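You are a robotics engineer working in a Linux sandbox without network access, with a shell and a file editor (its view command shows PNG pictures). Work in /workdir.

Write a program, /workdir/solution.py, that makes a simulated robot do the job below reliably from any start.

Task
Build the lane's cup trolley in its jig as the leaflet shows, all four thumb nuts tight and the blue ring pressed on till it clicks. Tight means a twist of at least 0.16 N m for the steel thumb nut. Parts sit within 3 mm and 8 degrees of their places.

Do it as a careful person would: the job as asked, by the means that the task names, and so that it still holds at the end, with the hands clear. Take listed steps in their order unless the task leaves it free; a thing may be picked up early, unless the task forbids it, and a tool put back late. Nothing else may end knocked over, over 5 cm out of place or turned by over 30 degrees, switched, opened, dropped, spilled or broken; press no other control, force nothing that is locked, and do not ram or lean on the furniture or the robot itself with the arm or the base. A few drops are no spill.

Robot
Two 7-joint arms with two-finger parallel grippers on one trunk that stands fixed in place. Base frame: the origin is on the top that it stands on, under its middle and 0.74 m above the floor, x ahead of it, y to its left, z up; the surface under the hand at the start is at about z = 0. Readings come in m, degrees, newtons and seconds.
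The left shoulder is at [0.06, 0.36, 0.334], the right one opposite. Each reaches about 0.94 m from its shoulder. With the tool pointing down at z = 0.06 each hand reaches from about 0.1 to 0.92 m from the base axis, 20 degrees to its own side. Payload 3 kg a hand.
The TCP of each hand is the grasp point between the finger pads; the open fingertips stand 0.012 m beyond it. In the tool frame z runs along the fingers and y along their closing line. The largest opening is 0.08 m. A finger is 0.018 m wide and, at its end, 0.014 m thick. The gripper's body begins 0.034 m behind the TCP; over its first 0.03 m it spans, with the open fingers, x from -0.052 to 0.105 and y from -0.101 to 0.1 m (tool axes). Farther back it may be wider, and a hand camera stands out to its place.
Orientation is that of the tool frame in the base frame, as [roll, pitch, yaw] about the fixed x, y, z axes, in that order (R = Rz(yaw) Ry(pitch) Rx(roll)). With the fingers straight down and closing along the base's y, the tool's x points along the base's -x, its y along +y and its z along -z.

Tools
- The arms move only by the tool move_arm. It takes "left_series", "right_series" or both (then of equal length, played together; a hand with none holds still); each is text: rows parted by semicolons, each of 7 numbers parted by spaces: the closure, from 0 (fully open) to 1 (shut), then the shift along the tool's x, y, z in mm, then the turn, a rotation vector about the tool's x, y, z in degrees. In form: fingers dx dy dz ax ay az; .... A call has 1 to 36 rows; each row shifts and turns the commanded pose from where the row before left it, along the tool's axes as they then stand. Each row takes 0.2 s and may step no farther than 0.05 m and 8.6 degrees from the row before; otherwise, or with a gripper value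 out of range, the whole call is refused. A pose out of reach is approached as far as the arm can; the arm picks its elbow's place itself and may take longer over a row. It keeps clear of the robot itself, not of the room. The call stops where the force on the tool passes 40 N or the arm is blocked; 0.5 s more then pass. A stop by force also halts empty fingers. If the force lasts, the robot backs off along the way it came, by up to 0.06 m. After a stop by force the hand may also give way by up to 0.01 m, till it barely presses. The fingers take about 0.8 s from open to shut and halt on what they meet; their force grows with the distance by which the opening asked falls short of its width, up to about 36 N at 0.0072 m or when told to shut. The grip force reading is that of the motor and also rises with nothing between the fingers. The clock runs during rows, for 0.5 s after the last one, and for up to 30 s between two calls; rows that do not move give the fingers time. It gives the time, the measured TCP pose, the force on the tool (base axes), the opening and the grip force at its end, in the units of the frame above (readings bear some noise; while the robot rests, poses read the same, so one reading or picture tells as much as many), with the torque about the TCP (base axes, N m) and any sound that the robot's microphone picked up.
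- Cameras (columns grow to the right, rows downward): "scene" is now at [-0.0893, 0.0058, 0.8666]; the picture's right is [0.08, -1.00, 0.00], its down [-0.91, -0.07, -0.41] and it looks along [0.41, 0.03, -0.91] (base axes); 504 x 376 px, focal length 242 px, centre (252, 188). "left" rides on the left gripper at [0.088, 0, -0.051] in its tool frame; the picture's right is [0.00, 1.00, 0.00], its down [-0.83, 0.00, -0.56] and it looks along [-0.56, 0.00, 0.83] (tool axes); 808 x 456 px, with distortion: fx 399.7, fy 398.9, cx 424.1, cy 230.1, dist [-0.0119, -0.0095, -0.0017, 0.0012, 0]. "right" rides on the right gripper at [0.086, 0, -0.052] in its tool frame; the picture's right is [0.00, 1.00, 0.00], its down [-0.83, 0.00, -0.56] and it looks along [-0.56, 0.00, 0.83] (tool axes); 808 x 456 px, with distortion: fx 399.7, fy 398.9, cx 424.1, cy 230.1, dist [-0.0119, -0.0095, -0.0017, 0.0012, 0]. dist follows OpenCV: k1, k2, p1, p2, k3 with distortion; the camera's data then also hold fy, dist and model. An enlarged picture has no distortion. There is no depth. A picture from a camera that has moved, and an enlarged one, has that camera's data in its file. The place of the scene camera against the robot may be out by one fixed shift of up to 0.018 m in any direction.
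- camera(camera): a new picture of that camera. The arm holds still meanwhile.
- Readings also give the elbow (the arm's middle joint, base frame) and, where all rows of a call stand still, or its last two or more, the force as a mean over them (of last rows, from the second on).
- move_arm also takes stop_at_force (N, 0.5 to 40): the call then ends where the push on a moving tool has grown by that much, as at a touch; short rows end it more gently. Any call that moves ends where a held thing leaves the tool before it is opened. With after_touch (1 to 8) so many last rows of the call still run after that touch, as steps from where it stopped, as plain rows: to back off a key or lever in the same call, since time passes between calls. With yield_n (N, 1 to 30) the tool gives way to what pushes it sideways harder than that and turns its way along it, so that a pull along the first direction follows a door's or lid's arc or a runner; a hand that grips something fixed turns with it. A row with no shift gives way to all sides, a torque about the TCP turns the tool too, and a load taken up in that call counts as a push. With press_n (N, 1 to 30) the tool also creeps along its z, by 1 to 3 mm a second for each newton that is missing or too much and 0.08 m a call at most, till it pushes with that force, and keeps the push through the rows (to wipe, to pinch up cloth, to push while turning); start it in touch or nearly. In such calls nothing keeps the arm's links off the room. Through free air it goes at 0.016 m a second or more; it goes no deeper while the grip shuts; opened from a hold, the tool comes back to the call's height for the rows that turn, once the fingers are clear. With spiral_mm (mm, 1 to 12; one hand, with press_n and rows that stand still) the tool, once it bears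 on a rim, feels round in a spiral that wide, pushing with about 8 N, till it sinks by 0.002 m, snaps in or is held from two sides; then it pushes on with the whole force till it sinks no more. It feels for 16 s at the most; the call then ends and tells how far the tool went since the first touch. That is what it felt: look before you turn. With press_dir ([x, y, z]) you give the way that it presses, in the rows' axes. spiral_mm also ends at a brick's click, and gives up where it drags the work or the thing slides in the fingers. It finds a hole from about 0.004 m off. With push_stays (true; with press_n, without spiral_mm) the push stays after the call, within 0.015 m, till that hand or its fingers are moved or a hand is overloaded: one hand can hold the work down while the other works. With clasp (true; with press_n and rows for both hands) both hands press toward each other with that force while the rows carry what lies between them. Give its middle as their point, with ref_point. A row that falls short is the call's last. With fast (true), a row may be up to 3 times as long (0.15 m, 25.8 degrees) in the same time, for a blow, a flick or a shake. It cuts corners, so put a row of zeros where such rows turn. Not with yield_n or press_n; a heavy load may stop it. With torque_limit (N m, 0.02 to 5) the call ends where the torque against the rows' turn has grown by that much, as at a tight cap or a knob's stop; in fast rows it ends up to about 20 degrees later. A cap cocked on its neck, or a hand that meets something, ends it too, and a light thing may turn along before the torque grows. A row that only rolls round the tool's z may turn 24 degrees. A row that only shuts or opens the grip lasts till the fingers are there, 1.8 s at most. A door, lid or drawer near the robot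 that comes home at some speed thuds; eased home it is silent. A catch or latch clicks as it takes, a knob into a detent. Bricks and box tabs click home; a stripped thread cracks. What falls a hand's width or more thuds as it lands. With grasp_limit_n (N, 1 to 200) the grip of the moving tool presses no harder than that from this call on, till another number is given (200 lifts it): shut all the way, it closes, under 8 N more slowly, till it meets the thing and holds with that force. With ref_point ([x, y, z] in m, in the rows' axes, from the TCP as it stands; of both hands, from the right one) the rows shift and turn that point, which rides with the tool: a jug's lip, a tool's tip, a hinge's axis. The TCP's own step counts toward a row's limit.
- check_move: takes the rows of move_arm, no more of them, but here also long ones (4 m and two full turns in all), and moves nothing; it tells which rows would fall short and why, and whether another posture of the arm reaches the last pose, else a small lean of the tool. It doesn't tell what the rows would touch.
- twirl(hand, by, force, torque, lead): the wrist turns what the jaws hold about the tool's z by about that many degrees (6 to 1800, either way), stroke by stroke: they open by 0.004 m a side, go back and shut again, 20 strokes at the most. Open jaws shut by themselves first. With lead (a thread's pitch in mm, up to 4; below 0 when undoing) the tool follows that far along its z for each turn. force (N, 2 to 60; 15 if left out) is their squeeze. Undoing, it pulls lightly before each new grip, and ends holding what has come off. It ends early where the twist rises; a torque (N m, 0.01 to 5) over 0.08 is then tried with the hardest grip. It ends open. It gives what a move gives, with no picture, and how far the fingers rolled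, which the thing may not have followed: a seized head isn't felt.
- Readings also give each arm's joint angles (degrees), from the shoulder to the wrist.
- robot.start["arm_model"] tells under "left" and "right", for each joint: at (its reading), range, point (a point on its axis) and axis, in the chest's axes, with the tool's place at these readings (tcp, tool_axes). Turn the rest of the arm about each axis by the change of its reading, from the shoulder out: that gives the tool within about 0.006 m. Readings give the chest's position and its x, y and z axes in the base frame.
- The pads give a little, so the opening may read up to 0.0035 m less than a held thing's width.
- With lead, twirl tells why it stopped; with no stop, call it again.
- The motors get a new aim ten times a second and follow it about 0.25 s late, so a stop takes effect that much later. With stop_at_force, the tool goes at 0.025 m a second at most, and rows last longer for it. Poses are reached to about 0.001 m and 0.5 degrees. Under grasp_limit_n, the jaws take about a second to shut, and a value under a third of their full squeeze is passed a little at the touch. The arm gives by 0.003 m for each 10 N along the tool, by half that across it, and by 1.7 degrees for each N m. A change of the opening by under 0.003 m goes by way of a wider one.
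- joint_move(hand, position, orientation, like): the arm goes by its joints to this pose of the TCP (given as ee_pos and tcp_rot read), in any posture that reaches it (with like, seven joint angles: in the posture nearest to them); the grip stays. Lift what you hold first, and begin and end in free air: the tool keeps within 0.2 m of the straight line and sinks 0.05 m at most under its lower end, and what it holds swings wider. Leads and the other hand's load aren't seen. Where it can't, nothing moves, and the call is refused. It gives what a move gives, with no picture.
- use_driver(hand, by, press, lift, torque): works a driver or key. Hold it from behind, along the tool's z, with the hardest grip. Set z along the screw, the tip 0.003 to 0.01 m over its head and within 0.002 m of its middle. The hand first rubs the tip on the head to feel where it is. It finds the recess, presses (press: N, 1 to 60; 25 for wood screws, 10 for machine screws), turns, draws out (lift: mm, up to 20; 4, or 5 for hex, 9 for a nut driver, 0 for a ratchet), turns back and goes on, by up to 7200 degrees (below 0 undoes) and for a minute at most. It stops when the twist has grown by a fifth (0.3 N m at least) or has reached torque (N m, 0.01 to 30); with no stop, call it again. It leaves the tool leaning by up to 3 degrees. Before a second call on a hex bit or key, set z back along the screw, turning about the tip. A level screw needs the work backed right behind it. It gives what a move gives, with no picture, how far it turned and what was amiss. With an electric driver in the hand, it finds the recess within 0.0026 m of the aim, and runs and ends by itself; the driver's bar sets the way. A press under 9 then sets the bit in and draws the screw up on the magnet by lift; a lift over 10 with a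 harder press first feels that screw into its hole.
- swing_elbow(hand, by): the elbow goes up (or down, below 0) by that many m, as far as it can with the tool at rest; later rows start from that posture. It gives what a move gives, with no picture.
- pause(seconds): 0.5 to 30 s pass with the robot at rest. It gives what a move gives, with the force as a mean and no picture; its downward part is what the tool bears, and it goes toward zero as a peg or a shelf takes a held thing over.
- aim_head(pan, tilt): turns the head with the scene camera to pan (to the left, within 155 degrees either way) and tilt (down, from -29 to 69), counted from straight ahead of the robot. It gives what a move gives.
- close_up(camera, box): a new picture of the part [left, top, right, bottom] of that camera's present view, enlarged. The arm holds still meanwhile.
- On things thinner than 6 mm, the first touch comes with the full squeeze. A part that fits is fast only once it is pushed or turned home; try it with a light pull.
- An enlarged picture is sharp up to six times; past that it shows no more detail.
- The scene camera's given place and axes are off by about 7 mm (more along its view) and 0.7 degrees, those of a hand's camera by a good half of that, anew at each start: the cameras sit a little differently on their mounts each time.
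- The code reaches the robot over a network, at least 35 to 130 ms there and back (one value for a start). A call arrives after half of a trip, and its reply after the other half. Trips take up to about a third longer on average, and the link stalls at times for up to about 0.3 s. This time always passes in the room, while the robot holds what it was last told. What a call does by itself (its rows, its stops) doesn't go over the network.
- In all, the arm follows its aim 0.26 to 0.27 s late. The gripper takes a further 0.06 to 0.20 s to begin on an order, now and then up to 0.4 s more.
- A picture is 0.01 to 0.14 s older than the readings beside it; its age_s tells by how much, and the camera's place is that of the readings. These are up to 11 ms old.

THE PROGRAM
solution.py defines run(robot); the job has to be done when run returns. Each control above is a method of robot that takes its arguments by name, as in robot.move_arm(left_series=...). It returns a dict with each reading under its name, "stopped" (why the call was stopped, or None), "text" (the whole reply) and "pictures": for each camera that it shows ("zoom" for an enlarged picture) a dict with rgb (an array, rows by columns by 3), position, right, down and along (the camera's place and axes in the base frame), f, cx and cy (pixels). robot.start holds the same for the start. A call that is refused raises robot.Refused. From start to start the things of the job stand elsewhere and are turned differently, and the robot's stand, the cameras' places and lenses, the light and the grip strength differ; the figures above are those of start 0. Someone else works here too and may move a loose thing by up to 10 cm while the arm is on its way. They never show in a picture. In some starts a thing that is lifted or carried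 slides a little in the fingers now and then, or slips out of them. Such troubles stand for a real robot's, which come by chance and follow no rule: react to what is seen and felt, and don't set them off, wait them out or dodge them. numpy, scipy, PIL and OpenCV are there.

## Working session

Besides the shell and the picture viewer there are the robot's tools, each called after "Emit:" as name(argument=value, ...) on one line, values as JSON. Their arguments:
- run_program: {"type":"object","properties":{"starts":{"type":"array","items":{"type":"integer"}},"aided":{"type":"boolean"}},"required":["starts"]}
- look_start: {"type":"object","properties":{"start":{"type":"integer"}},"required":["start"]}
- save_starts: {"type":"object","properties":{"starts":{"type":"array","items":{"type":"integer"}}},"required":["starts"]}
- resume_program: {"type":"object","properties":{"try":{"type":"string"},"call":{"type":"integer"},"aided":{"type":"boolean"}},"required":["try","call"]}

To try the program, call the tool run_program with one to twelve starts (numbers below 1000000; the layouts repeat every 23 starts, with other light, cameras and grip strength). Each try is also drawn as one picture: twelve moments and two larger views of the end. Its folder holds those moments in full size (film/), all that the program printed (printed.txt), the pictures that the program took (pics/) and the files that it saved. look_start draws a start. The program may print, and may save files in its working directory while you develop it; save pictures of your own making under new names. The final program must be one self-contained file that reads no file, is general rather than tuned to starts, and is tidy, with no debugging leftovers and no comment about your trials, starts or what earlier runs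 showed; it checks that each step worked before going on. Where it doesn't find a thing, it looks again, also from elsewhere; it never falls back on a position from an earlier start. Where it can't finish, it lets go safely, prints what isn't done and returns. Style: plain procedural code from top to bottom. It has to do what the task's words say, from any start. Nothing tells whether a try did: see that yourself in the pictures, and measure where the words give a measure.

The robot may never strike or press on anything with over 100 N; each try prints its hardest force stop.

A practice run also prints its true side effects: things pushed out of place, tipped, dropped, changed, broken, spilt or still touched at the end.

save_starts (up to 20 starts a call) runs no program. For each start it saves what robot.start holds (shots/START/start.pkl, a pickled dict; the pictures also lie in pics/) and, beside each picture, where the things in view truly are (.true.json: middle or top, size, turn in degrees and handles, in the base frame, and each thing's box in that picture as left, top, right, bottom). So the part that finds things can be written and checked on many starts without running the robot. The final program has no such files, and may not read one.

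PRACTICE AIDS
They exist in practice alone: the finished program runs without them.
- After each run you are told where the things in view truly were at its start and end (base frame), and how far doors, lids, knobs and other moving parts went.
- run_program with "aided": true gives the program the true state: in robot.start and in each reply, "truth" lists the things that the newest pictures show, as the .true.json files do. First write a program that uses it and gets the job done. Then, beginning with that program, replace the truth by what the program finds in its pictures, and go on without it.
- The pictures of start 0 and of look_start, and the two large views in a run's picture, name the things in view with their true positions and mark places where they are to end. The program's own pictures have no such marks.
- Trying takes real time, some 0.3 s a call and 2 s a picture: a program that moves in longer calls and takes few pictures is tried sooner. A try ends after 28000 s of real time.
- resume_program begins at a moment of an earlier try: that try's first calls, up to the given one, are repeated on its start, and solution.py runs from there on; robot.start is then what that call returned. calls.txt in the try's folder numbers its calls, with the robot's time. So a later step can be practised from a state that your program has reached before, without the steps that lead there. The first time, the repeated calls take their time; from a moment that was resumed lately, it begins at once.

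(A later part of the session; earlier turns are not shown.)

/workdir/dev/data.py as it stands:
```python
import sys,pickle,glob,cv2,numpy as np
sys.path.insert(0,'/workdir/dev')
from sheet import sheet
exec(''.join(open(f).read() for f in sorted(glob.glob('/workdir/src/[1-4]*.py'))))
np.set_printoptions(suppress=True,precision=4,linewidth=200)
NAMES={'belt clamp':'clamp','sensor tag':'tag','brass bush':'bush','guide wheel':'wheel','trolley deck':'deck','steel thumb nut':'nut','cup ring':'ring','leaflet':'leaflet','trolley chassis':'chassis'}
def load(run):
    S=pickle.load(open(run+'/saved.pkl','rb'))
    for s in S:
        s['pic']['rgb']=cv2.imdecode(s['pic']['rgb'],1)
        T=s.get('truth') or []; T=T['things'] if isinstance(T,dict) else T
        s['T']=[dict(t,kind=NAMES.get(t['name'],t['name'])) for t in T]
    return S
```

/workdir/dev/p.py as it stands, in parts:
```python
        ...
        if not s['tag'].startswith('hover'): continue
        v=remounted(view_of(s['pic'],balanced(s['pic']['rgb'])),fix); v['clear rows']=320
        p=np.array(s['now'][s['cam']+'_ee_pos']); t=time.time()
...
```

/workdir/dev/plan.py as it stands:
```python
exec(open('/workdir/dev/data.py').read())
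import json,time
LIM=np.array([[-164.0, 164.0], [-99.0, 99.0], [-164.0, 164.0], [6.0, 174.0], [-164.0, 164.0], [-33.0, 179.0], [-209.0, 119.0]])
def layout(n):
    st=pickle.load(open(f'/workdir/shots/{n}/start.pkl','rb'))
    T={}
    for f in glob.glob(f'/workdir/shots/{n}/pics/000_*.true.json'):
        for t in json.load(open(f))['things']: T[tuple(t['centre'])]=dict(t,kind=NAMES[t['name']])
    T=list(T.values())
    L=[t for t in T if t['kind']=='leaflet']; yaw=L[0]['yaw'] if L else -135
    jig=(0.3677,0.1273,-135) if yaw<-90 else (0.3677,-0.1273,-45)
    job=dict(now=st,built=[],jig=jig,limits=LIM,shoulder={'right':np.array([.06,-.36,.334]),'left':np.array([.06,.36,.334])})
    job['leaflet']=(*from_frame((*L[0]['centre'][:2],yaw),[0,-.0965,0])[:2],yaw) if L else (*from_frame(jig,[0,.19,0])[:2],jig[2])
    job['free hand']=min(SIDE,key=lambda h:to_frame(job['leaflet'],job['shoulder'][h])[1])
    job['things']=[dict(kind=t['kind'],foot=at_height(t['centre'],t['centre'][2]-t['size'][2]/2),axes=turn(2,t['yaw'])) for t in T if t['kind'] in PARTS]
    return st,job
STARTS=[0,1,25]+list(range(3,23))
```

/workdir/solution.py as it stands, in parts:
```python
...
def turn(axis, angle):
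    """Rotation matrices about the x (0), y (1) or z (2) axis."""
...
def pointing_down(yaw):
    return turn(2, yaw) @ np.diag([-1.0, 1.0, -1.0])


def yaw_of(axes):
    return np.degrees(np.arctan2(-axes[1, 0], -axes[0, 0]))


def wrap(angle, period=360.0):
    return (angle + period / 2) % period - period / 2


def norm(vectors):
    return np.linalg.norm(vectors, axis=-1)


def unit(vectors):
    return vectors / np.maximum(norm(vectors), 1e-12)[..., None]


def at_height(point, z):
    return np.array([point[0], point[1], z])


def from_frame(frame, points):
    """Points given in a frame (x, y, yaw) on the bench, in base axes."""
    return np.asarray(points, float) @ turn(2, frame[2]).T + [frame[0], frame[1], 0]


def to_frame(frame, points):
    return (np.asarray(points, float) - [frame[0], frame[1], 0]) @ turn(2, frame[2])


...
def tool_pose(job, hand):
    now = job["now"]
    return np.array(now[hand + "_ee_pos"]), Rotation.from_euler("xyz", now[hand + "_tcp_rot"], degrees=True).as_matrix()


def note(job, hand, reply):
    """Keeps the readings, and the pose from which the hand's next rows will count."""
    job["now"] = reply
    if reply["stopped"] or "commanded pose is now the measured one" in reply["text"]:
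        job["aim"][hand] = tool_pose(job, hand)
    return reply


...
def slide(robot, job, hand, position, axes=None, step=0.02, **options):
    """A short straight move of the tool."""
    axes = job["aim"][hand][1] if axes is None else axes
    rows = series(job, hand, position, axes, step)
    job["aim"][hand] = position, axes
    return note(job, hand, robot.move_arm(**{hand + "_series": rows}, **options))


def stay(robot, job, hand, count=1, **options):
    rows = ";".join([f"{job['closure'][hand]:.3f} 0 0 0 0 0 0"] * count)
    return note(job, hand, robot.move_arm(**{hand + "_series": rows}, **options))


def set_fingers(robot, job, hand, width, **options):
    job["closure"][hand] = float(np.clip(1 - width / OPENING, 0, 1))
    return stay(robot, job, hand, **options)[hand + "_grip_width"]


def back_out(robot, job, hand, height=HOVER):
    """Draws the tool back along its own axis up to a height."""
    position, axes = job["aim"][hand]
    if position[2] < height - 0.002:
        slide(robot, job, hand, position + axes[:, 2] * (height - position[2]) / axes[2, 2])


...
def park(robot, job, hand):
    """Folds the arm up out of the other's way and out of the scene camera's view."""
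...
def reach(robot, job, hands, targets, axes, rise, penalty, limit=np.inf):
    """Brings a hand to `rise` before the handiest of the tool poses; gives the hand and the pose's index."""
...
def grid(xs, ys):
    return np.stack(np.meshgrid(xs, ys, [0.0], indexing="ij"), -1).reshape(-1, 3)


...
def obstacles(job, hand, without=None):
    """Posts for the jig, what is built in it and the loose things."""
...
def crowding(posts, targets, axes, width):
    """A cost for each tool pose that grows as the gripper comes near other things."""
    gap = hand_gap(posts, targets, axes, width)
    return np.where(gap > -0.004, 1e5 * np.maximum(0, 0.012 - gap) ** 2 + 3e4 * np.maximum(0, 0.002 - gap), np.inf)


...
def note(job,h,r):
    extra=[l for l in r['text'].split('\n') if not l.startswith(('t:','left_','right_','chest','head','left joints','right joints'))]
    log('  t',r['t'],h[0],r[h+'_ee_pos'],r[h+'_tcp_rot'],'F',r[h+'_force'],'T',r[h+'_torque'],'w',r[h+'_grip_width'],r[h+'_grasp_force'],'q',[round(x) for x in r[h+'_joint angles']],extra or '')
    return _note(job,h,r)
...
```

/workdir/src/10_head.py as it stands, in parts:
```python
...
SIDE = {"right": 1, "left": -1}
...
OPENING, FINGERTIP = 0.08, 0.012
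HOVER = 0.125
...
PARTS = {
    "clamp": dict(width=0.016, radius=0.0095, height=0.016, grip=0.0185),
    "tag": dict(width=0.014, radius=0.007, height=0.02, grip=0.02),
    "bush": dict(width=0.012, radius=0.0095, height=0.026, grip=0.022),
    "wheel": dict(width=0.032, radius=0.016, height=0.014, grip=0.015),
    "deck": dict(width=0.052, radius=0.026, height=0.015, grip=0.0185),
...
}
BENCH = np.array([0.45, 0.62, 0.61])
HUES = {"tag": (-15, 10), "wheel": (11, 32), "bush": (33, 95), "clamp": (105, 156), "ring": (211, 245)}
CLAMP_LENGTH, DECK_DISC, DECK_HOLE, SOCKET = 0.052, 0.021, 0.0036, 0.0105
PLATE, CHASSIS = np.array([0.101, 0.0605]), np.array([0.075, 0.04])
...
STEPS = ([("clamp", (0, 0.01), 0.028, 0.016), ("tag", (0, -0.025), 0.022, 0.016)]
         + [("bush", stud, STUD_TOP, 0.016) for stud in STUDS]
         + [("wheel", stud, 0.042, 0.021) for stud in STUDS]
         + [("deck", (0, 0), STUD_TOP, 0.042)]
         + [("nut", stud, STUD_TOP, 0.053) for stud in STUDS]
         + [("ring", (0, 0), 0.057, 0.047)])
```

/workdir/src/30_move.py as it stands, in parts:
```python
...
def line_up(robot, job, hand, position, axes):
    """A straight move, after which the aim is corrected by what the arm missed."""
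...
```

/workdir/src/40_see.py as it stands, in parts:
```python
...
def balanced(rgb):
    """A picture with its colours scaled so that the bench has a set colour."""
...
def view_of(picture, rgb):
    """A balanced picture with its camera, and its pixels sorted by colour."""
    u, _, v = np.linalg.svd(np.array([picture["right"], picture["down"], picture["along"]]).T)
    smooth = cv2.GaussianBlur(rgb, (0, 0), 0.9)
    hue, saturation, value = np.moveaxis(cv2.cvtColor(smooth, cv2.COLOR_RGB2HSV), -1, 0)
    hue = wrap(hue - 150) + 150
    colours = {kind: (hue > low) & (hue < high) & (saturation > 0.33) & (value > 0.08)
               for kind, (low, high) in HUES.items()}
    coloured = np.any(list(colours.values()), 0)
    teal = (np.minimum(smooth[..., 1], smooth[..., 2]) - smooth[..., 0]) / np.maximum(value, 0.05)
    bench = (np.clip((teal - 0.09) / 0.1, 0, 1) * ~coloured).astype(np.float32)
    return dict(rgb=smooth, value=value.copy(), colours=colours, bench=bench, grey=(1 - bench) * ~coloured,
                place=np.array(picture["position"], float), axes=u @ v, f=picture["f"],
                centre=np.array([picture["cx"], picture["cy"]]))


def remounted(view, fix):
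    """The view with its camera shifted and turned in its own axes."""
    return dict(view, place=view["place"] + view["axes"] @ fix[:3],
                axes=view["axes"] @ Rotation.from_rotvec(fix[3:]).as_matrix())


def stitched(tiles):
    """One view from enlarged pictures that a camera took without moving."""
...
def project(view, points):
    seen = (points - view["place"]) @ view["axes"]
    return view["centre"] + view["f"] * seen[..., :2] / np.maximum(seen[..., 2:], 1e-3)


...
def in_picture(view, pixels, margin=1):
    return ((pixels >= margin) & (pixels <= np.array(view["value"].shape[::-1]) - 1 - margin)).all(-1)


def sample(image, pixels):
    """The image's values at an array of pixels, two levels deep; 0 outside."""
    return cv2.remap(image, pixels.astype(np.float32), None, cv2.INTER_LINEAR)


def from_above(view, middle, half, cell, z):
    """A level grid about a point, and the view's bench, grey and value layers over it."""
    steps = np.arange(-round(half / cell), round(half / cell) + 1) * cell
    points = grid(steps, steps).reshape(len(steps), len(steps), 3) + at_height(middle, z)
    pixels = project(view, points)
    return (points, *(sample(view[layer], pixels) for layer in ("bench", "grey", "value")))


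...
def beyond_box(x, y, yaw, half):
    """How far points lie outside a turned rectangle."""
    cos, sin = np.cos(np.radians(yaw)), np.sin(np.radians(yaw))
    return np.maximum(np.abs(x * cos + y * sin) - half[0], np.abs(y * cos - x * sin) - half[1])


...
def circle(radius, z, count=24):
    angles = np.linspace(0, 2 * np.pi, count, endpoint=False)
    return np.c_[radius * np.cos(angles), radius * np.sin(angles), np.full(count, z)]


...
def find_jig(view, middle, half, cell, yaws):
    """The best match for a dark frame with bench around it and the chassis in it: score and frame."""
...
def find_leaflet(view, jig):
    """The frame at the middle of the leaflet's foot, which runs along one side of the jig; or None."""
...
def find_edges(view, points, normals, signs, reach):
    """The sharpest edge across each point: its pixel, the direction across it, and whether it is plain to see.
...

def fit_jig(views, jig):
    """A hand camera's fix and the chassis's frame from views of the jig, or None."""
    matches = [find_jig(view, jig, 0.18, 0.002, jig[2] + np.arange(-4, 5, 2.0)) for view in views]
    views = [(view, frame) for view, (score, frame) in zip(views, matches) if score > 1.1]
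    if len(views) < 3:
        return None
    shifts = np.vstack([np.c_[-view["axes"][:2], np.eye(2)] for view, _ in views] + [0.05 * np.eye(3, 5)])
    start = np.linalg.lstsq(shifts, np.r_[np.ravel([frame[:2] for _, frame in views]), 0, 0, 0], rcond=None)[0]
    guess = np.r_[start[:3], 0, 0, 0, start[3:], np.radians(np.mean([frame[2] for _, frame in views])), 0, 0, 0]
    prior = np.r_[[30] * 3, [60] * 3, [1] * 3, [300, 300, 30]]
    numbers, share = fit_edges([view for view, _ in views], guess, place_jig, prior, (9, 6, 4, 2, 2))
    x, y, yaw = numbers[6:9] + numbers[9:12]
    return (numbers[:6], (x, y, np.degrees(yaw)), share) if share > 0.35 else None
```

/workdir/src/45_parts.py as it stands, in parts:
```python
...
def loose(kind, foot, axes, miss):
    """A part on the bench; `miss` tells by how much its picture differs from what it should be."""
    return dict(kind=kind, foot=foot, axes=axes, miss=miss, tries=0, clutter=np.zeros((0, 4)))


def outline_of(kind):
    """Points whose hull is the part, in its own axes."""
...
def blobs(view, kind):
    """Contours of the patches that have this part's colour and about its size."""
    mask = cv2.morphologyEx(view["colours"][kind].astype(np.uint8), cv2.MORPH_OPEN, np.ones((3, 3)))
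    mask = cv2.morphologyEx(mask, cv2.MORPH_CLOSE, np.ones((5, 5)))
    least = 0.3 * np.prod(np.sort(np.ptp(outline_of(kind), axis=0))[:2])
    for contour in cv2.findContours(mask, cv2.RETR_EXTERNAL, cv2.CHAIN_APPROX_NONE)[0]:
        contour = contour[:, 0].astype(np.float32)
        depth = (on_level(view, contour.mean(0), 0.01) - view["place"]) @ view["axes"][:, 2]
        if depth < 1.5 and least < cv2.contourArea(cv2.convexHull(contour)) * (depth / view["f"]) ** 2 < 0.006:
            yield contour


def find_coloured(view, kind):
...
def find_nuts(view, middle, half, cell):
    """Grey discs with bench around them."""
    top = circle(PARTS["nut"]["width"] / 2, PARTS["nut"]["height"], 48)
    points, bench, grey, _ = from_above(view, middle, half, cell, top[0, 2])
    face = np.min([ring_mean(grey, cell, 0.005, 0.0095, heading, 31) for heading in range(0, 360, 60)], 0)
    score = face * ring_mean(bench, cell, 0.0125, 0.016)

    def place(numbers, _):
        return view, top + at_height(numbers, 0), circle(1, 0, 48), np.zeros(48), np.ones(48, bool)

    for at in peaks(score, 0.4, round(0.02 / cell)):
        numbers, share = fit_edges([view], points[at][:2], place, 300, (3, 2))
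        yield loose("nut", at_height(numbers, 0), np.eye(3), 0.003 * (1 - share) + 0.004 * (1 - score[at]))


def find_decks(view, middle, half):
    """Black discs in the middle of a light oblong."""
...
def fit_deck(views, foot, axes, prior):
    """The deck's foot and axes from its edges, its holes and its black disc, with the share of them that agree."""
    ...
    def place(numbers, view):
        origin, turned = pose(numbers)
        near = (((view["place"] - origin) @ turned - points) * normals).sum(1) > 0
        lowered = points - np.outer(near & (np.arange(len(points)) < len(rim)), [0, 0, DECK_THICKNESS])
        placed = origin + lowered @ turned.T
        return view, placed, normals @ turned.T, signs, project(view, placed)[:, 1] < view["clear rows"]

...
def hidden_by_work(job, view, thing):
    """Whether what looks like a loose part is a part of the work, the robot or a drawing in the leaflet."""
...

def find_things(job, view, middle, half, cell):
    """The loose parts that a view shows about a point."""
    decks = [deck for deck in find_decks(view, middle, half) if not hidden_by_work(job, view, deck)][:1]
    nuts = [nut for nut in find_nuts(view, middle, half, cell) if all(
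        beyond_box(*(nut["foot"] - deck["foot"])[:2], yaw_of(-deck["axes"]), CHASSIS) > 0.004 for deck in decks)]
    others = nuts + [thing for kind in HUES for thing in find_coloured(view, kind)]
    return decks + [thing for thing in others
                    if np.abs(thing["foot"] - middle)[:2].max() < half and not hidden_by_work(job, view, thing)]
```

View /tmp/v.png

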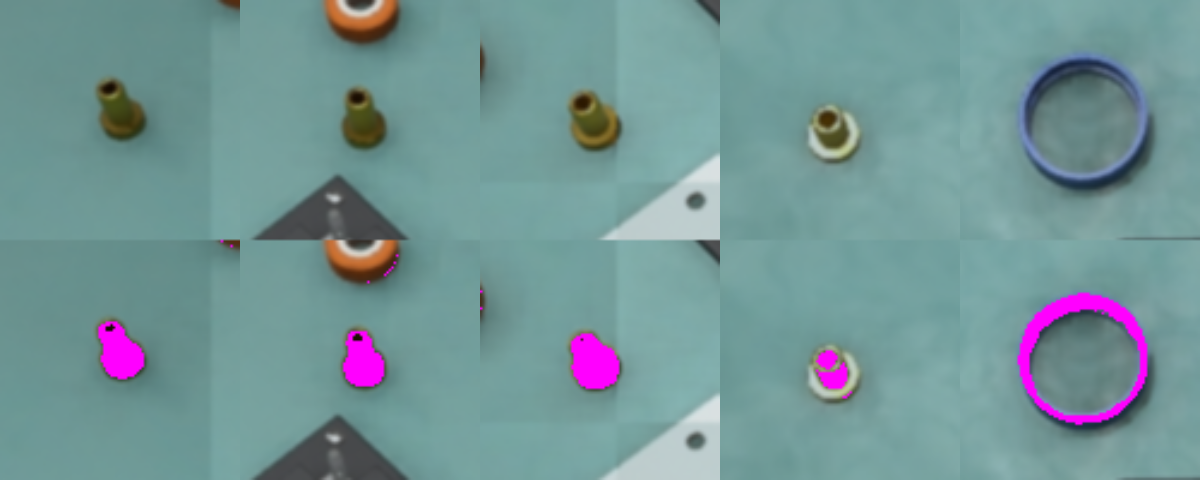

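```bash
cd /workdir; python3 - <<'E'
p='src/10_head.py'; s=open(p).read()
import re
s=re.sub(r'HUES = .*\n','''# The bench's colour, and each coloured part's range of hues and least saturation.
BENCH = np.array([0.45, 0.62, 0.61])
COLOURS = {"tag": (-15, 10, 0.33), "wheel": (11, 32, 0.33), "bush": (33, 95, 0.22), "clamp": (105, 156, 0.33),
           "ring": (211, 245, 0.3)}
''',s.replace('BENCH = np.array([0.45, 0.62, 0.61])\n','\n'))
open(p,'w').write(s)
p='src/40_see.py'; s=open(p).read()
s=s.replace('''(saturation > 0.33) & (value > 0.08)
               for kind, (low, high) in HUES.items()}''','''(saturation > least) & (value > 0.08)
               for kind, (low, high, least) in COLOURS.items()}''')
s=s.replace('''centre=np.array([picture["cx"], picture["cy"]]))''','''centre=np.array([picture["cx"], picture["cy"]]), clear_rows=len(rgb))''')
s=s.replace('''def fit_jig(views, jig):''','''def socket_first(views, jig):
    """The jig's frame, turned round if the tag's socket shows at the other side of the chassis."""
    frames, matches = [jig, (jig[0], jig[1], wrap(jig[2] + 180))], []
    for frame in frames:
        rim = from_frame(frame, circle(SOCKET, STEPS[1][2], 48) + [*STEPS[1][1], 0])
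        found = [(view, *find_edges(view, rim, unit(rim - rim.mean(0)), np.zeros(48), 4)) for view in views]
        matches.append(sum((plain & (norm(pixels - project(view, rim)) < 1.2)).sum() for view, pixels, _, plain in found))
    log('socket', matches)  # dev
    return frames[int(matches[1] > 1.5 * matches[0])]


def fit_jig(views, jig):''')
s=s.replace('''    return (numbers[:6], (x, y, np.degrees(yaw)), share) if share > 0.35 else None
''','''    log('jig fit', numbers * 1000, np.degrees(yaw), share, len(views))  # dev
    if share < 0.35:
        return None
    return numbers[:6], socket_first([remounted(view, numbers[:6]) for view, _ in views], (x, y, np.degrees(yaw)))

''')
open(p,'w').write(s)
p='src/45_parts.py'; s=open(p).read()
s=s.replace('''    mask = cv2.morphologyEx(view["colours"][kind].astype(np.uint8), cv2.MORPH_OPEN, np.ones((3, 3)))
''','''    mask = view["colours"][kind].astype(np.uint8)
    if kind != "ring":
        mask = cv2.morphologyEx(mask, cv2.MORPH_OPEN, np.ones((3, 3)))
''')
s=s.replace('for kind in HUES','for kind in COLOURS').replace('view["clear rows"]','view["clear_rows"]')
s=s.replace('''        yield loose("nut", at_height(numbers, 0), np.eye(3), 0.003 * (1 - share) + 0.004 * (1 - score[at]))''','''        miss = 0.003 * (1 - share) + 0.004 * (1 - score[at])
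        if miss < 0.003:
            yield loose("nut", at_height(numbers, 0), np.eye(3), miss)''')
a=s.index('def find_things')
s=s[:a]+'''def in_plain_view(view, thing, margin):
    """Whether all of a part lies in the picture and clear of the fingers."""
    pixels = project(view, thing["foot"] + outline_of(thing["kind"]) @ thing["axes"].T)
    return in_picture(view, pixels, margin).all() and pixels[:, 1].max() < view["clear_rows"] - margin


def find_things(job, view, middle, half, cell):
    """The loose parts that a view shows about a point."""
    decks = [deck for deck in find_decks(view, middle, half) if not hidden_by_work(job, view, deck)][:1]
    nuts = [nut for nut in find_nuts(view, middle, half, cell) if all(
        beyond_box(*(nut["foot"] - deck["foot"])[:2], yaw_of(-deck["axes"]), CHASSIS) > 0.004 for deck in decks)]
    others = nuts + [thing for kind in COLOURS for thing in find_coloured(view, kind)]
    things = []
    for thing in decks + sorted(others, key=lambda thing: thing["miss"]):
        if (np.abs(thing["foot"] - middle)[:2].max() < half and in_plain_view(view, thing, 3)
                and not hidden_by_work(job, view, thing)
                and all(norm(thing["foot"] - other["foot"]) > 0.012 for other in things)):
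            things.append(thing)
    return things


def clutter_round(view, thing):
    """Posts for the dark, low things near a part, such as the deck's rest."""
    points, _, grey, value = from_above(view, thing["foot"], 0.06, 0.001, 0.01)
    own = np.zeros(view["value"].shape, np.float32)
    hull = cv2.convexHull(project(view, thing["foot"] + outline_of(thing["kind"]) @ thing["axes"].T).astype(np.int32))
    cv2.fillConvexPoly(own, hull, 1)
    own = cv2.dilate(own, np.ones((9, 9)))
    own[int(view["clear_rows"]):] = 1
    dark = (grey > 0.7) & (value < 0.35) & (sample(own, project(view, points)) == 0)
    posts = points[::2, ::2][ndimage.binary_erosion(dark, iterations=2)[::2, ::2]]
    return np.c_[posts, np.full(len(posts), 0.002)]


'''
open(p,'w').write(s)
E
cat > src/50_look.py <<'E'
# ---------------------------------------------------------------- looking

def enlarged(robot, camera, box):
    return robot.close_up(camera=camera, box=[float(side) for side in box])["pictures"]["zoom"]


def scene_view(robot, job, pan=0):
    """A sharp view of the bench from the head, with both arms out of the way."""
    for hand in sorted(SIDE, key=lambda hand: -tool_pose(job, hand)[0][0]):
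        park(robot, job, hand)
    job["now"] = robot.aim_head(pan=pan, tilt=64)
    picture = robot.camera(camera="scene")["pictures"]["scene"]
    whole = view_of(picture, balanced(picture["rgb"]))
    size = np.array(picture["rgb"].shape[1::-1])
    corners = np.clip(project(whole, grid([-0.02, 0.8], [-0.56, 0.56]) @ turn(2, pan).T), 0, size)
    low, high = corners.min(0), corners.max(0)
    tile = size * (((high - low) / [3, 2] + 4) / size).max()
    starts = grid(np.linspace(low[0], high[0] - tile[0], 3), np.linspace(low[1], high[1] - tile[1], 2))[:, :2]
    view = stitched([enlarged(robot, "scene", [*start, *start + tile]) for start in np.clip(starts, 0, size - tile)])
    return dict(view, place=view["place"] + job["scene shift"])


def hand_view(robot, job, hand):
    """What a hand's camera sees once the arm is at rest."""
    note(job, hand, robot.pause(seconds=0.5))
    picture = enlarged(robot, hand, [0, 0, *robot.start["pictures"][hand]["rgb"].shape[1::-1]])
    view = remounted(view_of(picture, balanced(picture["rgb"])), job["fix"].get(hand, np.zeros(6)))
    position, axes = tool_pose(job, hand)
    return dict(view, clear_rows=project(view, position + axes @ [0.012, 0, FINGERTIP])[1])


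def find_work(robot, job):
    """Finds the jig and the leaflet; gives the view that showed them."""
    for pan in (0, 20, -20):
        view = scene_view(robot, job, pan)
        score, jig = find_jig(view, (0.4, 0), 0.5, 0.004, np.arange(0, 180, 3.0))
        leaflet = find_leaflet(view, jig) if score > 1.1 else None
        log('work', score, jig, leaflet)  # dev
        if leaflet:
            job["jig"], job["leaflet"] = (jig[0], jig[1], leaflet[2] + wrap(jig[2] - leaflet[2], 180)), leaflet
            return view
    raise RuntimeError("the jig and the leaflet are not to be seen")


def measure_jig(robot, job, hand):
    """Looks at the jig from several sides to learn how the hand's camera sits and where this arm finds the chassis."""
    middle = at_height(job["jig"], 0)
    outward = middle - job["shoulder"][hand]
    for extra in (0, 25, -25):
        views = []
        for heading, sideways in ((60, 0), (-30, -0.07), (-30, 0.07), (-130, 0)):
            others = np.array([0, 15, -15, 30, -30, 45, -45])
            axes = pointing_down(np.degrees(np.arctan2(outward[1], outward[0])) - SIDE[hand] * heading + extra + others)
            if reach(robot, job, [hand], middle + axes @ [0.055, sideways, -0.195], axes, 0, np.abs(others))[0]:
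                views.append(hand_view(robot, job, hand))
        fitted = fit_jig(views, job["jig"])
        if fitted:
            job["fix"][hand], job["chassis"][hand] = fitted
            return


def list_things(job, view):
    """Notes the loose parts, and the bare places on the bench, that the head's camera shows."""
    job["things"] = find_things(job, view, np.array([0.4, 0, 0]), 0.56, 0.001)
    points, bench, _, _ = from_above(view, (0.35, 0), 0.4, 0.002, 0)
    bare = ndimage.distance_transform_edt(np.pad(bench > 0.5, 1))[1:-1, 1:-1] * 0.002
    job["bare"] = np.c_[points[::8, ::8].reshape(-1, 3), bare[::8, ::8].ravel()]
    log('things', [(t['kind'], t['foot'][:2].round(3).tolist(), round(float(t['miss']) * 1000, 1)) for t in job['things']])  # dev


def survey(robot, job):
    """Finds the jig and the parts, and sorts the hands, the one farther from the wall first."""
    view = find_work(robot, job)
    hands = sorted(SIDE, key=lambda hand: to_frame(job["leaflet"], job["shoulder"][hand])[1])
    for hand in reversed(hands):
        measure_jig(robot, job, hand)
    job["hands"] = [hand for hand in hands if hand in job["fix"]]
    if not job["hands"]:
        raise RuntimeError("the hand cameras don't make out the jig")
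    chassis = job["chassis"][job["hands"][0]]
    shift = at_height(chassis, 0) - at_height(job["jig"], 0)
    job["scene shift"], job["jig"] = shift, chassis
    job["leaflet"] = (*(at_height(job["leaflet"], 0) + shift)[:2], job["leaflet"][2])
    list_things(job, dict(view, place=view["place"] + shift))


def look_down(robot, job, hand):
    """Brings the list of loose parts up to date under a hand; gives the view and the parts in it."""
    view = hand_view(robot, job, hand)
    below = at_height(tool_pose(job, hand)[0], 0)
    seen = find_things(job, view, below, 0.14, 0.0005)
    for old in list(job["things"]):
        same = [new for new in seen if new["kind"] == old["kind"] and norm(new["foot"] - old["foot"]) < 0.02]
        for new in same:
            new["tries"] = old["tries"]
        if same or (norm(old["foot"] - below) < 0.06 and in_plain_view(view, old, 15)):
            forget(job, old)
    job["things"] += seen
    log('seen', [(t['kind'], t['foot'][:2].round(4).tolist(), round(float(t['miss']) * 1000, 1)) for t in seen])  # dev
    return view, seen


def forget(job, thing):
    job["things"] = [other for other in job["things"] if other is not thing]


def known(job, kind):
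    return [thing for thing in job["things"] if thing["kind"] == kind]


def search(robot, job, kind):
    """Looks for a part from the head, then with the hands from close above the bench."""
    for pan in (0, 25, -25):
        list_things(job, scene_view(robot, job, pan))
        if known(job, kind):
            return
    axes = pointing_down(np.arange(0, 360, 30.0))
    for spot in grid([0.15, 0.3, 0.45, 0.6], np.arange(-0.45, 0.5, 0.18)):
        hand, _ = reach(robot, job, job["hands"], at_height(spot, 0.2), axes, 0, np.zeros(len(axes)), 150)
        if hand:
            look_down(robot, job, hand)
        if known(job, kind):
            return
    raise RuntimeError(f"no {kind} is to be seen")


E
cat > src/60_work.py <<'E'
# ---------------------------------------------------------------- taking and putting down

def opening_for(width, spare=0.016):
    return np.minimum(width + spare, OPENING - 0.002)


def grips(job, thing):
    """The ways to take a part: TCP positions, tool axes, widths between the fingers, leans and costs."""
    kind, part = thing["kind"], PARTS[thing["kind"]]
    leans = [0] if kind == "deck" else [0, 12, -12, 24, -20]
    yaws, leans, _ = grid(np.arange(0, 360, 90 if kind == "clamp" else 15), leans).T
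    axes = thing["axes"] @ pointing_down(yaws) @ turn(1, leans)
    targets = thing["foot"] + np.outer(part["grip"] + 0.00012 * np.abs(leans), thing["axes"][:, 2])
    widths = np.where((kind == "clamp") & (yaws % 180 > 0), CLAMP_LENGTH, part["width"])
    costs = crowding(obstacles(job, thing), targets, axes, opening_for(widths))
    return targets, axes, widths, costs + np.where(leans != 0, 110 + np.abs(leans), 0) + 40 * (widths > part["width"])


def settle_deck(view, deck):
    """Puts the deck where its edges are, with its lowest corner on the bench or on its rest."""
    foot, axes, share = fit_deck([view], deck["foot"], deck["axes"], np.array([10, 10, 30, 3, 3, 1]))
    lowest = (foot + (grid([-1, 1], [-1, 1]) * [*CHASSIS, 0]) @ axes.T)[:, 2].min()
    sight = foot - view["place"]
    deck["foot"], deck["axes"] = foot - sight / sight[2] * (lowest if lowest < 0.006 else 0.001), axes
    log('deck', foot, deck['foot'], yaw_of(-axes), np.degrees(np.arccos(axes[2, 2])), lowest, share)  # dev
    return share > 0.4


def hover_over(robot, job, kind):
    """Brings an open hand over a part that it has just seen; gives the hand, the part and its grip, or None."""
    if not known(job, kind):
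        search(robot, job, kind)
    thing = min(known(job, kind), key=lambda thing: thing["tries"] + norm(thing["foot"] - job["last seen"]))
    targets, axes, widths, costs = grips(job, thing)
    hand, index = reach(robot, job, job["hands"], targets, axes, HOVER - PARTS[kind]["grip"], costs)
    log('== hover', kind, thing['foot'], hand, index, None if index is None else costs[index])  # dev
    thing["tries"] += 0.02 if hand else 1
    if not hand:
        return None
    set_fingers(robot, job, hand, opening_for(widths[index]))
    job["last seen"] = thing["foot"]
    view, seen = look_down(robot, job, hand)
    same = [new for new in seen if new["kind"] == kind and norm((new["foot"] - thing["foot"])[:2]) < 0.02]
    if not same or (kind == "deck" and not settle_deck(view, same[0])):
        return None
    thing, planned = same[0], costs[index]
    thing["clutter"] = clutter_round(view, thing)
    targets, axes, widths, costs = grips(job, thing)
    index = np.argmax((axes * job["aim"][hand][1]).sum((1, 2)))
    log('   grip', index, costs[index], len(thing['clutter']))  # dev
    return (hand, thing, targets[index], axes[index], widths[index]) if costs[index] < planned + 15 else None


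def holding(job, hand, held):
    return abs(job["now"][hand + "_grip_width"] - held["width"] + 0.001) < 0.004


def take(robot, job, kind):
    """Picks a part up; gives the hand and how the part lies in it."""
    for _ in range(12):
        found = hover_over(robot, job, kind)
        if not found:
            continue
        hand, thing, target, axes, width = found
        slide(robot, job, hand, target + [0, 0, 0.045], axes)
        if not slide(robot, job, hand, target, axes, step=0.005, stop_at_force=8)["stopped"]:
            position, axes = tool_pose(job, hand)
            held = dict(kind=kind, width=width, foot=(thing["foot"] - position) @ axes * [1, 0, 1],
                        axes=axes.T @ thing["axes"])
            set_fingers(robot, job, hand, 0)
            if holding(job, hand, held):
                forget(job, thing)
                back_out(robot, job, hand)
                log('   held', held['foot'] * 1000)  # dev
                if holding(job, hand, held):
                    return hand, held
        log('!! grip failed')  # dev
        set_fingers(robot, job, hand, opening_for(width))
        back_out(robot, job, hand)
    raise RuntimeError(f"the {kind} can't be picked up")


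def carrying_poses(held, foot, yaws):
    """Tool poses that bring a held part upright to a place, at each of some yaws."""
    axes = turn(2, yaws) @ held["axes"].T
    return foot - axes @ held["foot"], axes


def foot_height(job, hand, held):
    position, axes = tool_pose(job, hand)
    return (position + axes @ held["foot"])[2]


def let_go(robot, job, hand, held):
    set_fingers(robot, job, hand, opening_for(held["width"], 0.008))
    back_out(robot, job, hand)


def put_down(robot, job, hand, held):
    """Stands a held part on a bare place of the bench where it is easy to take."""
    kind, posts = held["kind"], obstacles(job)
    spots, bare = job["bare"][:, :3], job["bare"][:, 3]
    room = np.minimum(bare, (norm(spots[:, None, :2] - posts[:, :2]) - posts[:, 3]).min(1))
    room -= {"deck": norm(CHASSIS), "clamp": CLAMP_LENGTH / 2}.get(kind, PARTS[kind]["radius"])
    stretch = sum(np.abs(norm((spots - job["shoulder"][arm])[:, :2]) - 0.5) for arm in (hand, job["hands"][0]))
    for spot in spots[np.argsort(stretch - 8 * np.minimum(room, 0.04))[:30:3]]:
        targets, axes = carrying_poses(held, spot, np.arange(0, 360, 15.0))
        costs = crowding(posts, targets, axes, opening_for(held["width"]))
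        _, index = reach(robot, job, [hand], targets, axes, HOVER - targets[0, 2], costs, 150)
        log('== put down', spot, index)  # dev
        if index is not None:
            slide(robot, job, hand, targets[index] + [0, 0, 0.015])
            slide(robot, job, hand, targets[index] - [0, 0, 0.002], step=0.003, stop_at_force=4)
            let_go(robot, job, hand, held)
            job["things"].append(loose(kind, spot, axes[index] @ held["axes"], 0.0))
            job["last seen"] = spot
            return
    raise RuntimeError(f"there is no place to put the {kind} down")


# ---------------------------------------------------------------- building

def bring_over(robot, job, hand, held, step):
    """Carries a part over its place; gives its yaw there, or None if this hand can't get there."""
    kind, place, _, seat = step
    chassis = job["chassis"][hand]
    foot = from_frame(chassis, (*place, seat))
    yaws = chassis[2] + np.arange(0, 360, 180 if kind in ("clamp", "deck") else 15)
    targets, axes = carrying_poses(held, foot, yaws)
    costs = crowding(obstacles(job), targets, axes, opening_for(held["width"], 0.008))
    if kind == "nut":
        outward = foot - job["shoulder"][hand]
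        start = np.degrees(np.arctan2(outward[1], outward[0])) + WOUND_BACK[hand]
        yaws = np.array([start - yaw_of(held["axes"].T)])
        targets, axes = carrying_poses(held, foot, yaws)
        costs = np.zeros(1)
    _, index = reach(robot, job, [hand], targets, axes, HOVER - targets[0, 2], costs)
    log('== over', kind, hand, index, None if index is None else costs[index])  # dev
    return None if index is None else yaws[index]


def see_in_hand(robot, job, hand, held):
    """Corrects how the part lies in the fingers by what the hand's camera shows."""
    view = hand_view(robot, job, hand)
    position, axes = tool_pose(job, hand)
    if held["kind"] == "deck":
        view["clear_rows"] = len(view["rgb"])
        foot, turned, share = fit_deck([view], position + axes @ held["foot"], axes @ held["axes"],
                                       np.array([100, 100, 100, 20, 20, 3]))
        log('   deck in hand', held['foot'] * 1000, (foot - position) @ axes * 1000, Rotation.from_matrix(turned @ (axes @ held['axes']).T).as_rotvec(degrees=True), share)  # dev
        if share > 0.35:
            held["foot"], held["axes"] = (foot - position) @ axes, axes.T @ turned


def lower_in(robot, job, hand, held, step, yaw):
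    """Lowers a part onto its place, feeling for the way if it meets a rim; tells whether it went in."""
    kind, place, touch, seat = step
    target, axes = carrying_poses(held, from_frame(job["chassis"][hand], (*place, seat)), yaw)
    above = target + [0, 0, touch - seat + 0.004]
    slide(robot, job, hand, above + [0, 0, 0.02], axes)
    line_up(robot, job, hand, above, axes)
    reply = slide(robot, job, hand, at_height(job["aim"][hand][0], target[2] - 0.003), step=0.004, stop_at_force=6)
    log('   lowered', foot_height(job, hand, held), seat)  # dev
    if kind == "nut":
        return foot_height(job, hand, held) < touch + 0.002
    if kind == "ring" and "snap" in reply["text"]:
        return True
    if foot_height(job, hand, held) > seat + 0.0025 and holding(job, hand, held):
        reply = stay(robot, job, hand, 10, press_n=10, spiral_mm=4, press_dir=(-axes[2]).tolist())
        job["aim"][hand] = tool_pose(job, hand)
        log('   spiralled', foot_height(job, hand, held), seat)  # dev
    return foot_height(job, hand, held) < seat + 0.0025 and holding(job, hand, held)


def roll(robot, job, hand, angle, pace, sink=0.0, **options):
    """Turns the tool about its own axis, with a row for the fingers before and a row of rest after."""
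    count = int(np.ceil(abs(angle) / pace))
    closure = job["closure"][hand]
    rows = [(0, 0)] + [(sink / count, angle / count)] * count + [(0, 0)]
    position, axes = job["aim"][hand]
    job["aim"][hand] = position + sink * axes[:, 2], axes @ turn(2, angle)
    text = ";".join(f"{closure:.3f} 0 0 {depth * 1000:.3f} 0 0 {by:.3f}" for depth, by in rows)
    return note(job, hand, robot.move_arm(**{hand + "_series": text}, **options))


def tighten(robot, job, hand, held, step):
    """Runs a nut down its stud and tightens it; tells whether it holds against the proof torque."""
    width = held["width"]
    middle, start = job["aim"][hand]
    lowest = step[3] + 0.011

    def wind_back():
        job["closure"][hand] = 1 - (width + 0.009) / OPENING
        turned = wrap(yaw_of(start) - yaw_of(job["aim"][hand][1]) - 150) + 150
        sink = np.clip(job["aim"][hand][0][2] - lowest, 0, NUT_PITCH * turned / 360)
        roll(robot, job, hand, -turned, 24, sink)

    for _ in range(18):
        job["closure"][hand] = 1 - (width - 0.003) / OPENING
        seated = roll(robot, job, hand, STROKE, 24, torque_limit=0.07)["stopped"]
        if not holding(job, hand, held):
            return False
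        wind_back()
        if seated:
            set_fingers(robot, job, hand, 0, grasp_limit_n=36)
            roll(robot, job, hand, 60, 4)
            wind_back()
            set_fingers(robot, job, hand, 0)
            reply = roll(robot, job, hand, 60, 2, torque_limit=PROOF_TORQUE)
            log('   proof', reply['stopped'])  # dev
            if reply["stopped"]:
                return True
            wind_back()
    return False


def fit_part(robot, job, step):
    """Fetches a part and fits it; after a failure it is put down and taken anew."""
    kind = step[0]
    for _ in range(6):
        hand, held = take(robot, job, kind)
        upright = abs(held["axes"][2, 2]) > np.cos(np.radians(5))
        yaw = None
        if upright and (kind != "nut" or hand == job["hands"][0]):
            yaw = bring_over(robot, job, hand, held, step)
        if yaw is not None and holding(job, hand, held):
            see_in_hand(robot, job, hand, held)
            if lower_in(robot, job, hand, held, step, yaw) and (kind != "nut" or tighten(robot, job, hand, held, step)):
                let_go(robot, job, hand, held)
                job["built"].append(step)
                hand_view(robot, job, hand)  # dev
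                return
            log('!! not in')  # dev
            back_out(robot, job, hand)
        if holding(job, hand, held):
            put_down(robot, job, hand, held)
    raise RuntimeError(f"the {kind} won't go in")


E
cat > src/70_run.py <<'E'
def run(robot):
    robot = Spy(robot)  # dev
    start = robot.start
    job = {"now": start, "closure": dict.fromkeys(SIDE, 0.0), "limits": np.array(start["arm_model"]["right"]["range"]),
           "shoulder": {hand: np.add(start["chest position"], start["arm_model"][hand]["point"][0]) for hand in SIDE},
           "leaflet": (9.0, 0.0, -90.0), "scene shift": np.zeros(3), "fix": {}, "chassis": {},
           "things": [], "built": [], "last seen": np.array([0.35, 0.0, 0.0])}
    job["aim"] = {hand: tool_pose(job, hand) for hand in SIDE}
    try:
        survey(robot, job)
        for step in STEPS[:LAST]:
            fit_part(robot, job, step)
        for hand in SIDE:
            park(robot, job, hand)
    except (RuntimeError, robot.Refused) as trouble:
        print("Stopped:", trouble)
        print("Not done:", ", ".join(step[0] for step in STEPS[len(job["built"]):]))
E
cat >> src/10_head.py <<'E'
E
python3 - <<'E'
p='/workdir/src/10_head.py'; s=open(p).read()
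s=s.rstrip('\n')+'''

# The nuts: the yaw, from the way that the arm points, at which a stroke begins; its length; the torque to reach.
WOUND_BACK, STROKE, NUT_PITCH, PROOF_TORQUE = {"left": 85, "right": 177}, 264, 0.0015, 0.2


'''
open(p,'w').write(s)
E
cat > dev/spy.py <<'E'
LOG=open('log.txt','w')
LAST=99
def log(*a): print(*[np.round(x,4).tolist() if isinstance(x,(np.ndarray,float,np.floating)) else x for x in a],file=LOG,flush=True)
NAMES={'belt clamp':'clamp','sensor tag':'tag','brass bush':'bush','guide wheel':'wheel','trolley deck':'deck','steel thumb nut':'nut','cup ring':'ring'}
class Spy:
    def __init__(s,r): s.r=r; s.Refused=r.Refused; s.start=r.start; s.n=0; s.now=r.start; s.rec=[]
    def __getattr__(s,n):
        f=getattr(s.r,n)
        def g(**k):
            try: r=f(**k)
            except s.r.Refused as e:
                log('REFUSED',n,str(e)[:200]); raise
            s.n+=1
            hs=[h for h in SIDE if h+'_series' in k or k.get('hand')==h]
            if 'left_ee_pos' in r: s.now=r
            if n in('move_arm','joint_move'):
                h=hs[0]
                extra=[l[:230] for l in r['text'].split('\n') if l.strip() and not l.startswith(('t:','left_','right_','chest','head','left joints','right joints'))]
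                log(f'  #{s.n}',n[0],r['t'],h[0],r[h+'_ee_pos'],r[h+'_tcp_rot'],'F',r[h+'_force'],'T',r[h+'_torque'][2],'w',r[h+'_grip_width'],r[h+'_grasp_force'],[round(x) for x in r[h+'_joint angles']],{a:v for a,v in k.items() if not a.endswith('series')} if n[0]=='m' else '',extra or '')
            if n=='close_up':
                T=r.get('truth') or []; T=T['things'] if isinstance(T,dict) else T
                c=k['camera']; near=[]
                if c in SIDE:
                    p=np.array(s.now[c+'_ee_pos']); near=[(NAMES.get(t['name'],t['name']),t['centre'],t['yaw'],t['tilt']) for t in T if norm((t['centre']-p)[:2])<0.02]
                log(f'  #{s.n} picture',c,near)
                s.rec.append(dict(n=s.n,cam=c,truth=T,now={a:v for a,v in s.now.items() if a not in('pictures','truth','text')}))
                import pickle; pickle.dump(s.rec,open('rec.pkl','wb'))
            return r
        return g


E
cat > build.sh <<'E'
#!/bin/sh
# build.sh dev [LAST] | final
cd /workdir
if [ "$1" = final ]; then cat src/[1-7]*.py | grep -v '# dev$' | sed 's/STEPS\[:LAST\]/STEPS/' > solution.py
else cat src/[1-6]*.py dev/spy.py src/7*.py | sed "s/^LAST=99/LAST=${2:-99}/" > solution.py; fi
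python3 -m py_compile solution.py && python3 -m pyflakes solution.py 2>/dev/null; wc -l solution.py
E
chmod +x build.sh; ./build.sh dev 11
sed -i "s#\[1-4\]\*.py#[1-6]*.py#" dev/data.py; echo "log=lambda *a:None" >> dev/data.py
sed -i "s/v\['clear rows'\]=320/v['clear_rows']=320/" dev/p.py; python3 dev/p.py | grep runs | cut -c1-400
cat > /tmp/a.py <<'E'
exec(open('/workdir/dev/data.py').read())
log=print
CAL=pickle.load(open('dev/cal.pkl','rb'))
for run in sorted(glob.glob('runs/020_*')):
    S=load(run); fix,J,jig,L=CAL[run]
    socket_first([remounted(view_of(s['pic'],balanced(s['pic']['rgb'])),fix) for s in S if s['tag']=='jig'],J)
E
python3 /tmp/a.py
```

```text
1261 solution.py
runs/020_start1 2.0 [('d', 5, 0.0), ('n', 1, 0.0), ('n', 4, 0.3), ('w', 3, 0.4), ('b', 3, 0.4), ('w', 3, 0.5), ('b', 2, 0.6), ('w', 5, 0.6), ('b', 3, 0.7), ('w', 4, 0.7), ('r', 6, 0.7), ('b', 2, 0.8), ('c', 4, 0.8), ('n', 9, 0.9), ('n', 6, 1.0), ('t', 4, 1.2)]
runs/020_start15 2.1 [('d', 4, 0.0), ('n', 6, 0.2), ('n', 2, 0.4), ('n', 2, 0.5), ('w', 3, 0.5), ('t', 10, 0.5), ('w', 7, 0.5), ('b', 8, 0.5), ('b', 4, 0.5), ('n', 1, 0.5), ('c', 10, 0.5), ('w', 9, 0.6), ('w', 6, 0.6), ('r', 4, 0.6), ('b', 3, 0.7), ('b', 4, 1.7)]
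runs/020_start3 1.8 [('d', 1, 0.0), ('n', 1, 0.0), ('n', 1, 0.1), ('b', 1, 0.3), ('b', 1, 0.4), ('t', 1, 0.4), ('b', 2, 0.5), ('w', 0, 0.5), ('b', 1, 0.5), ('w', 2, 0.5), ('w', 1, 0.5), ('w', 3, 0.5), ('r', 2, 0.7), ('c', 4, 0.8), ('n', 1, 0.9), ('n', 1, 0.9)]
runs/020_start4 2.5 [('d', 2, 0.0), ('n', 5, 0.1), ('n', 5, 0.3), ('n', 4, 0.5), ('t', 5, 0.5), ('c', 5, 0.5), ('b', 5, 0.6), ('w', 6, 0.6), ('n', 5, 0.6), ('w', 5, 0.7), ('r', 6, 0.7), ('w', 2, 0.7), ('w', 3, 1.0), ('b', 5, 1.1), ('b', 4, 1.2), ('b', 5, 1.2)]
socket [np.int64(64), np.int64(10)]
socket [np.int64(77), np.int64(12)]
socket [np.int64(73), np.int64(12)]
socket [np.int64(85), np.int64(12)]
```

```bash
cd /workdir; wc -l src/*.py; ./build.sh dev 12
```

```text
   72 src/10_head.py
  214 src/20_kin.py
  162 src/30_move.py
  234 src/40_see.py
  166 src/45_parts.py
  126 src/50_look.py
  239 src/60_work.py
   17 src/70_run.py
 1230 total
1261 solution.py
```

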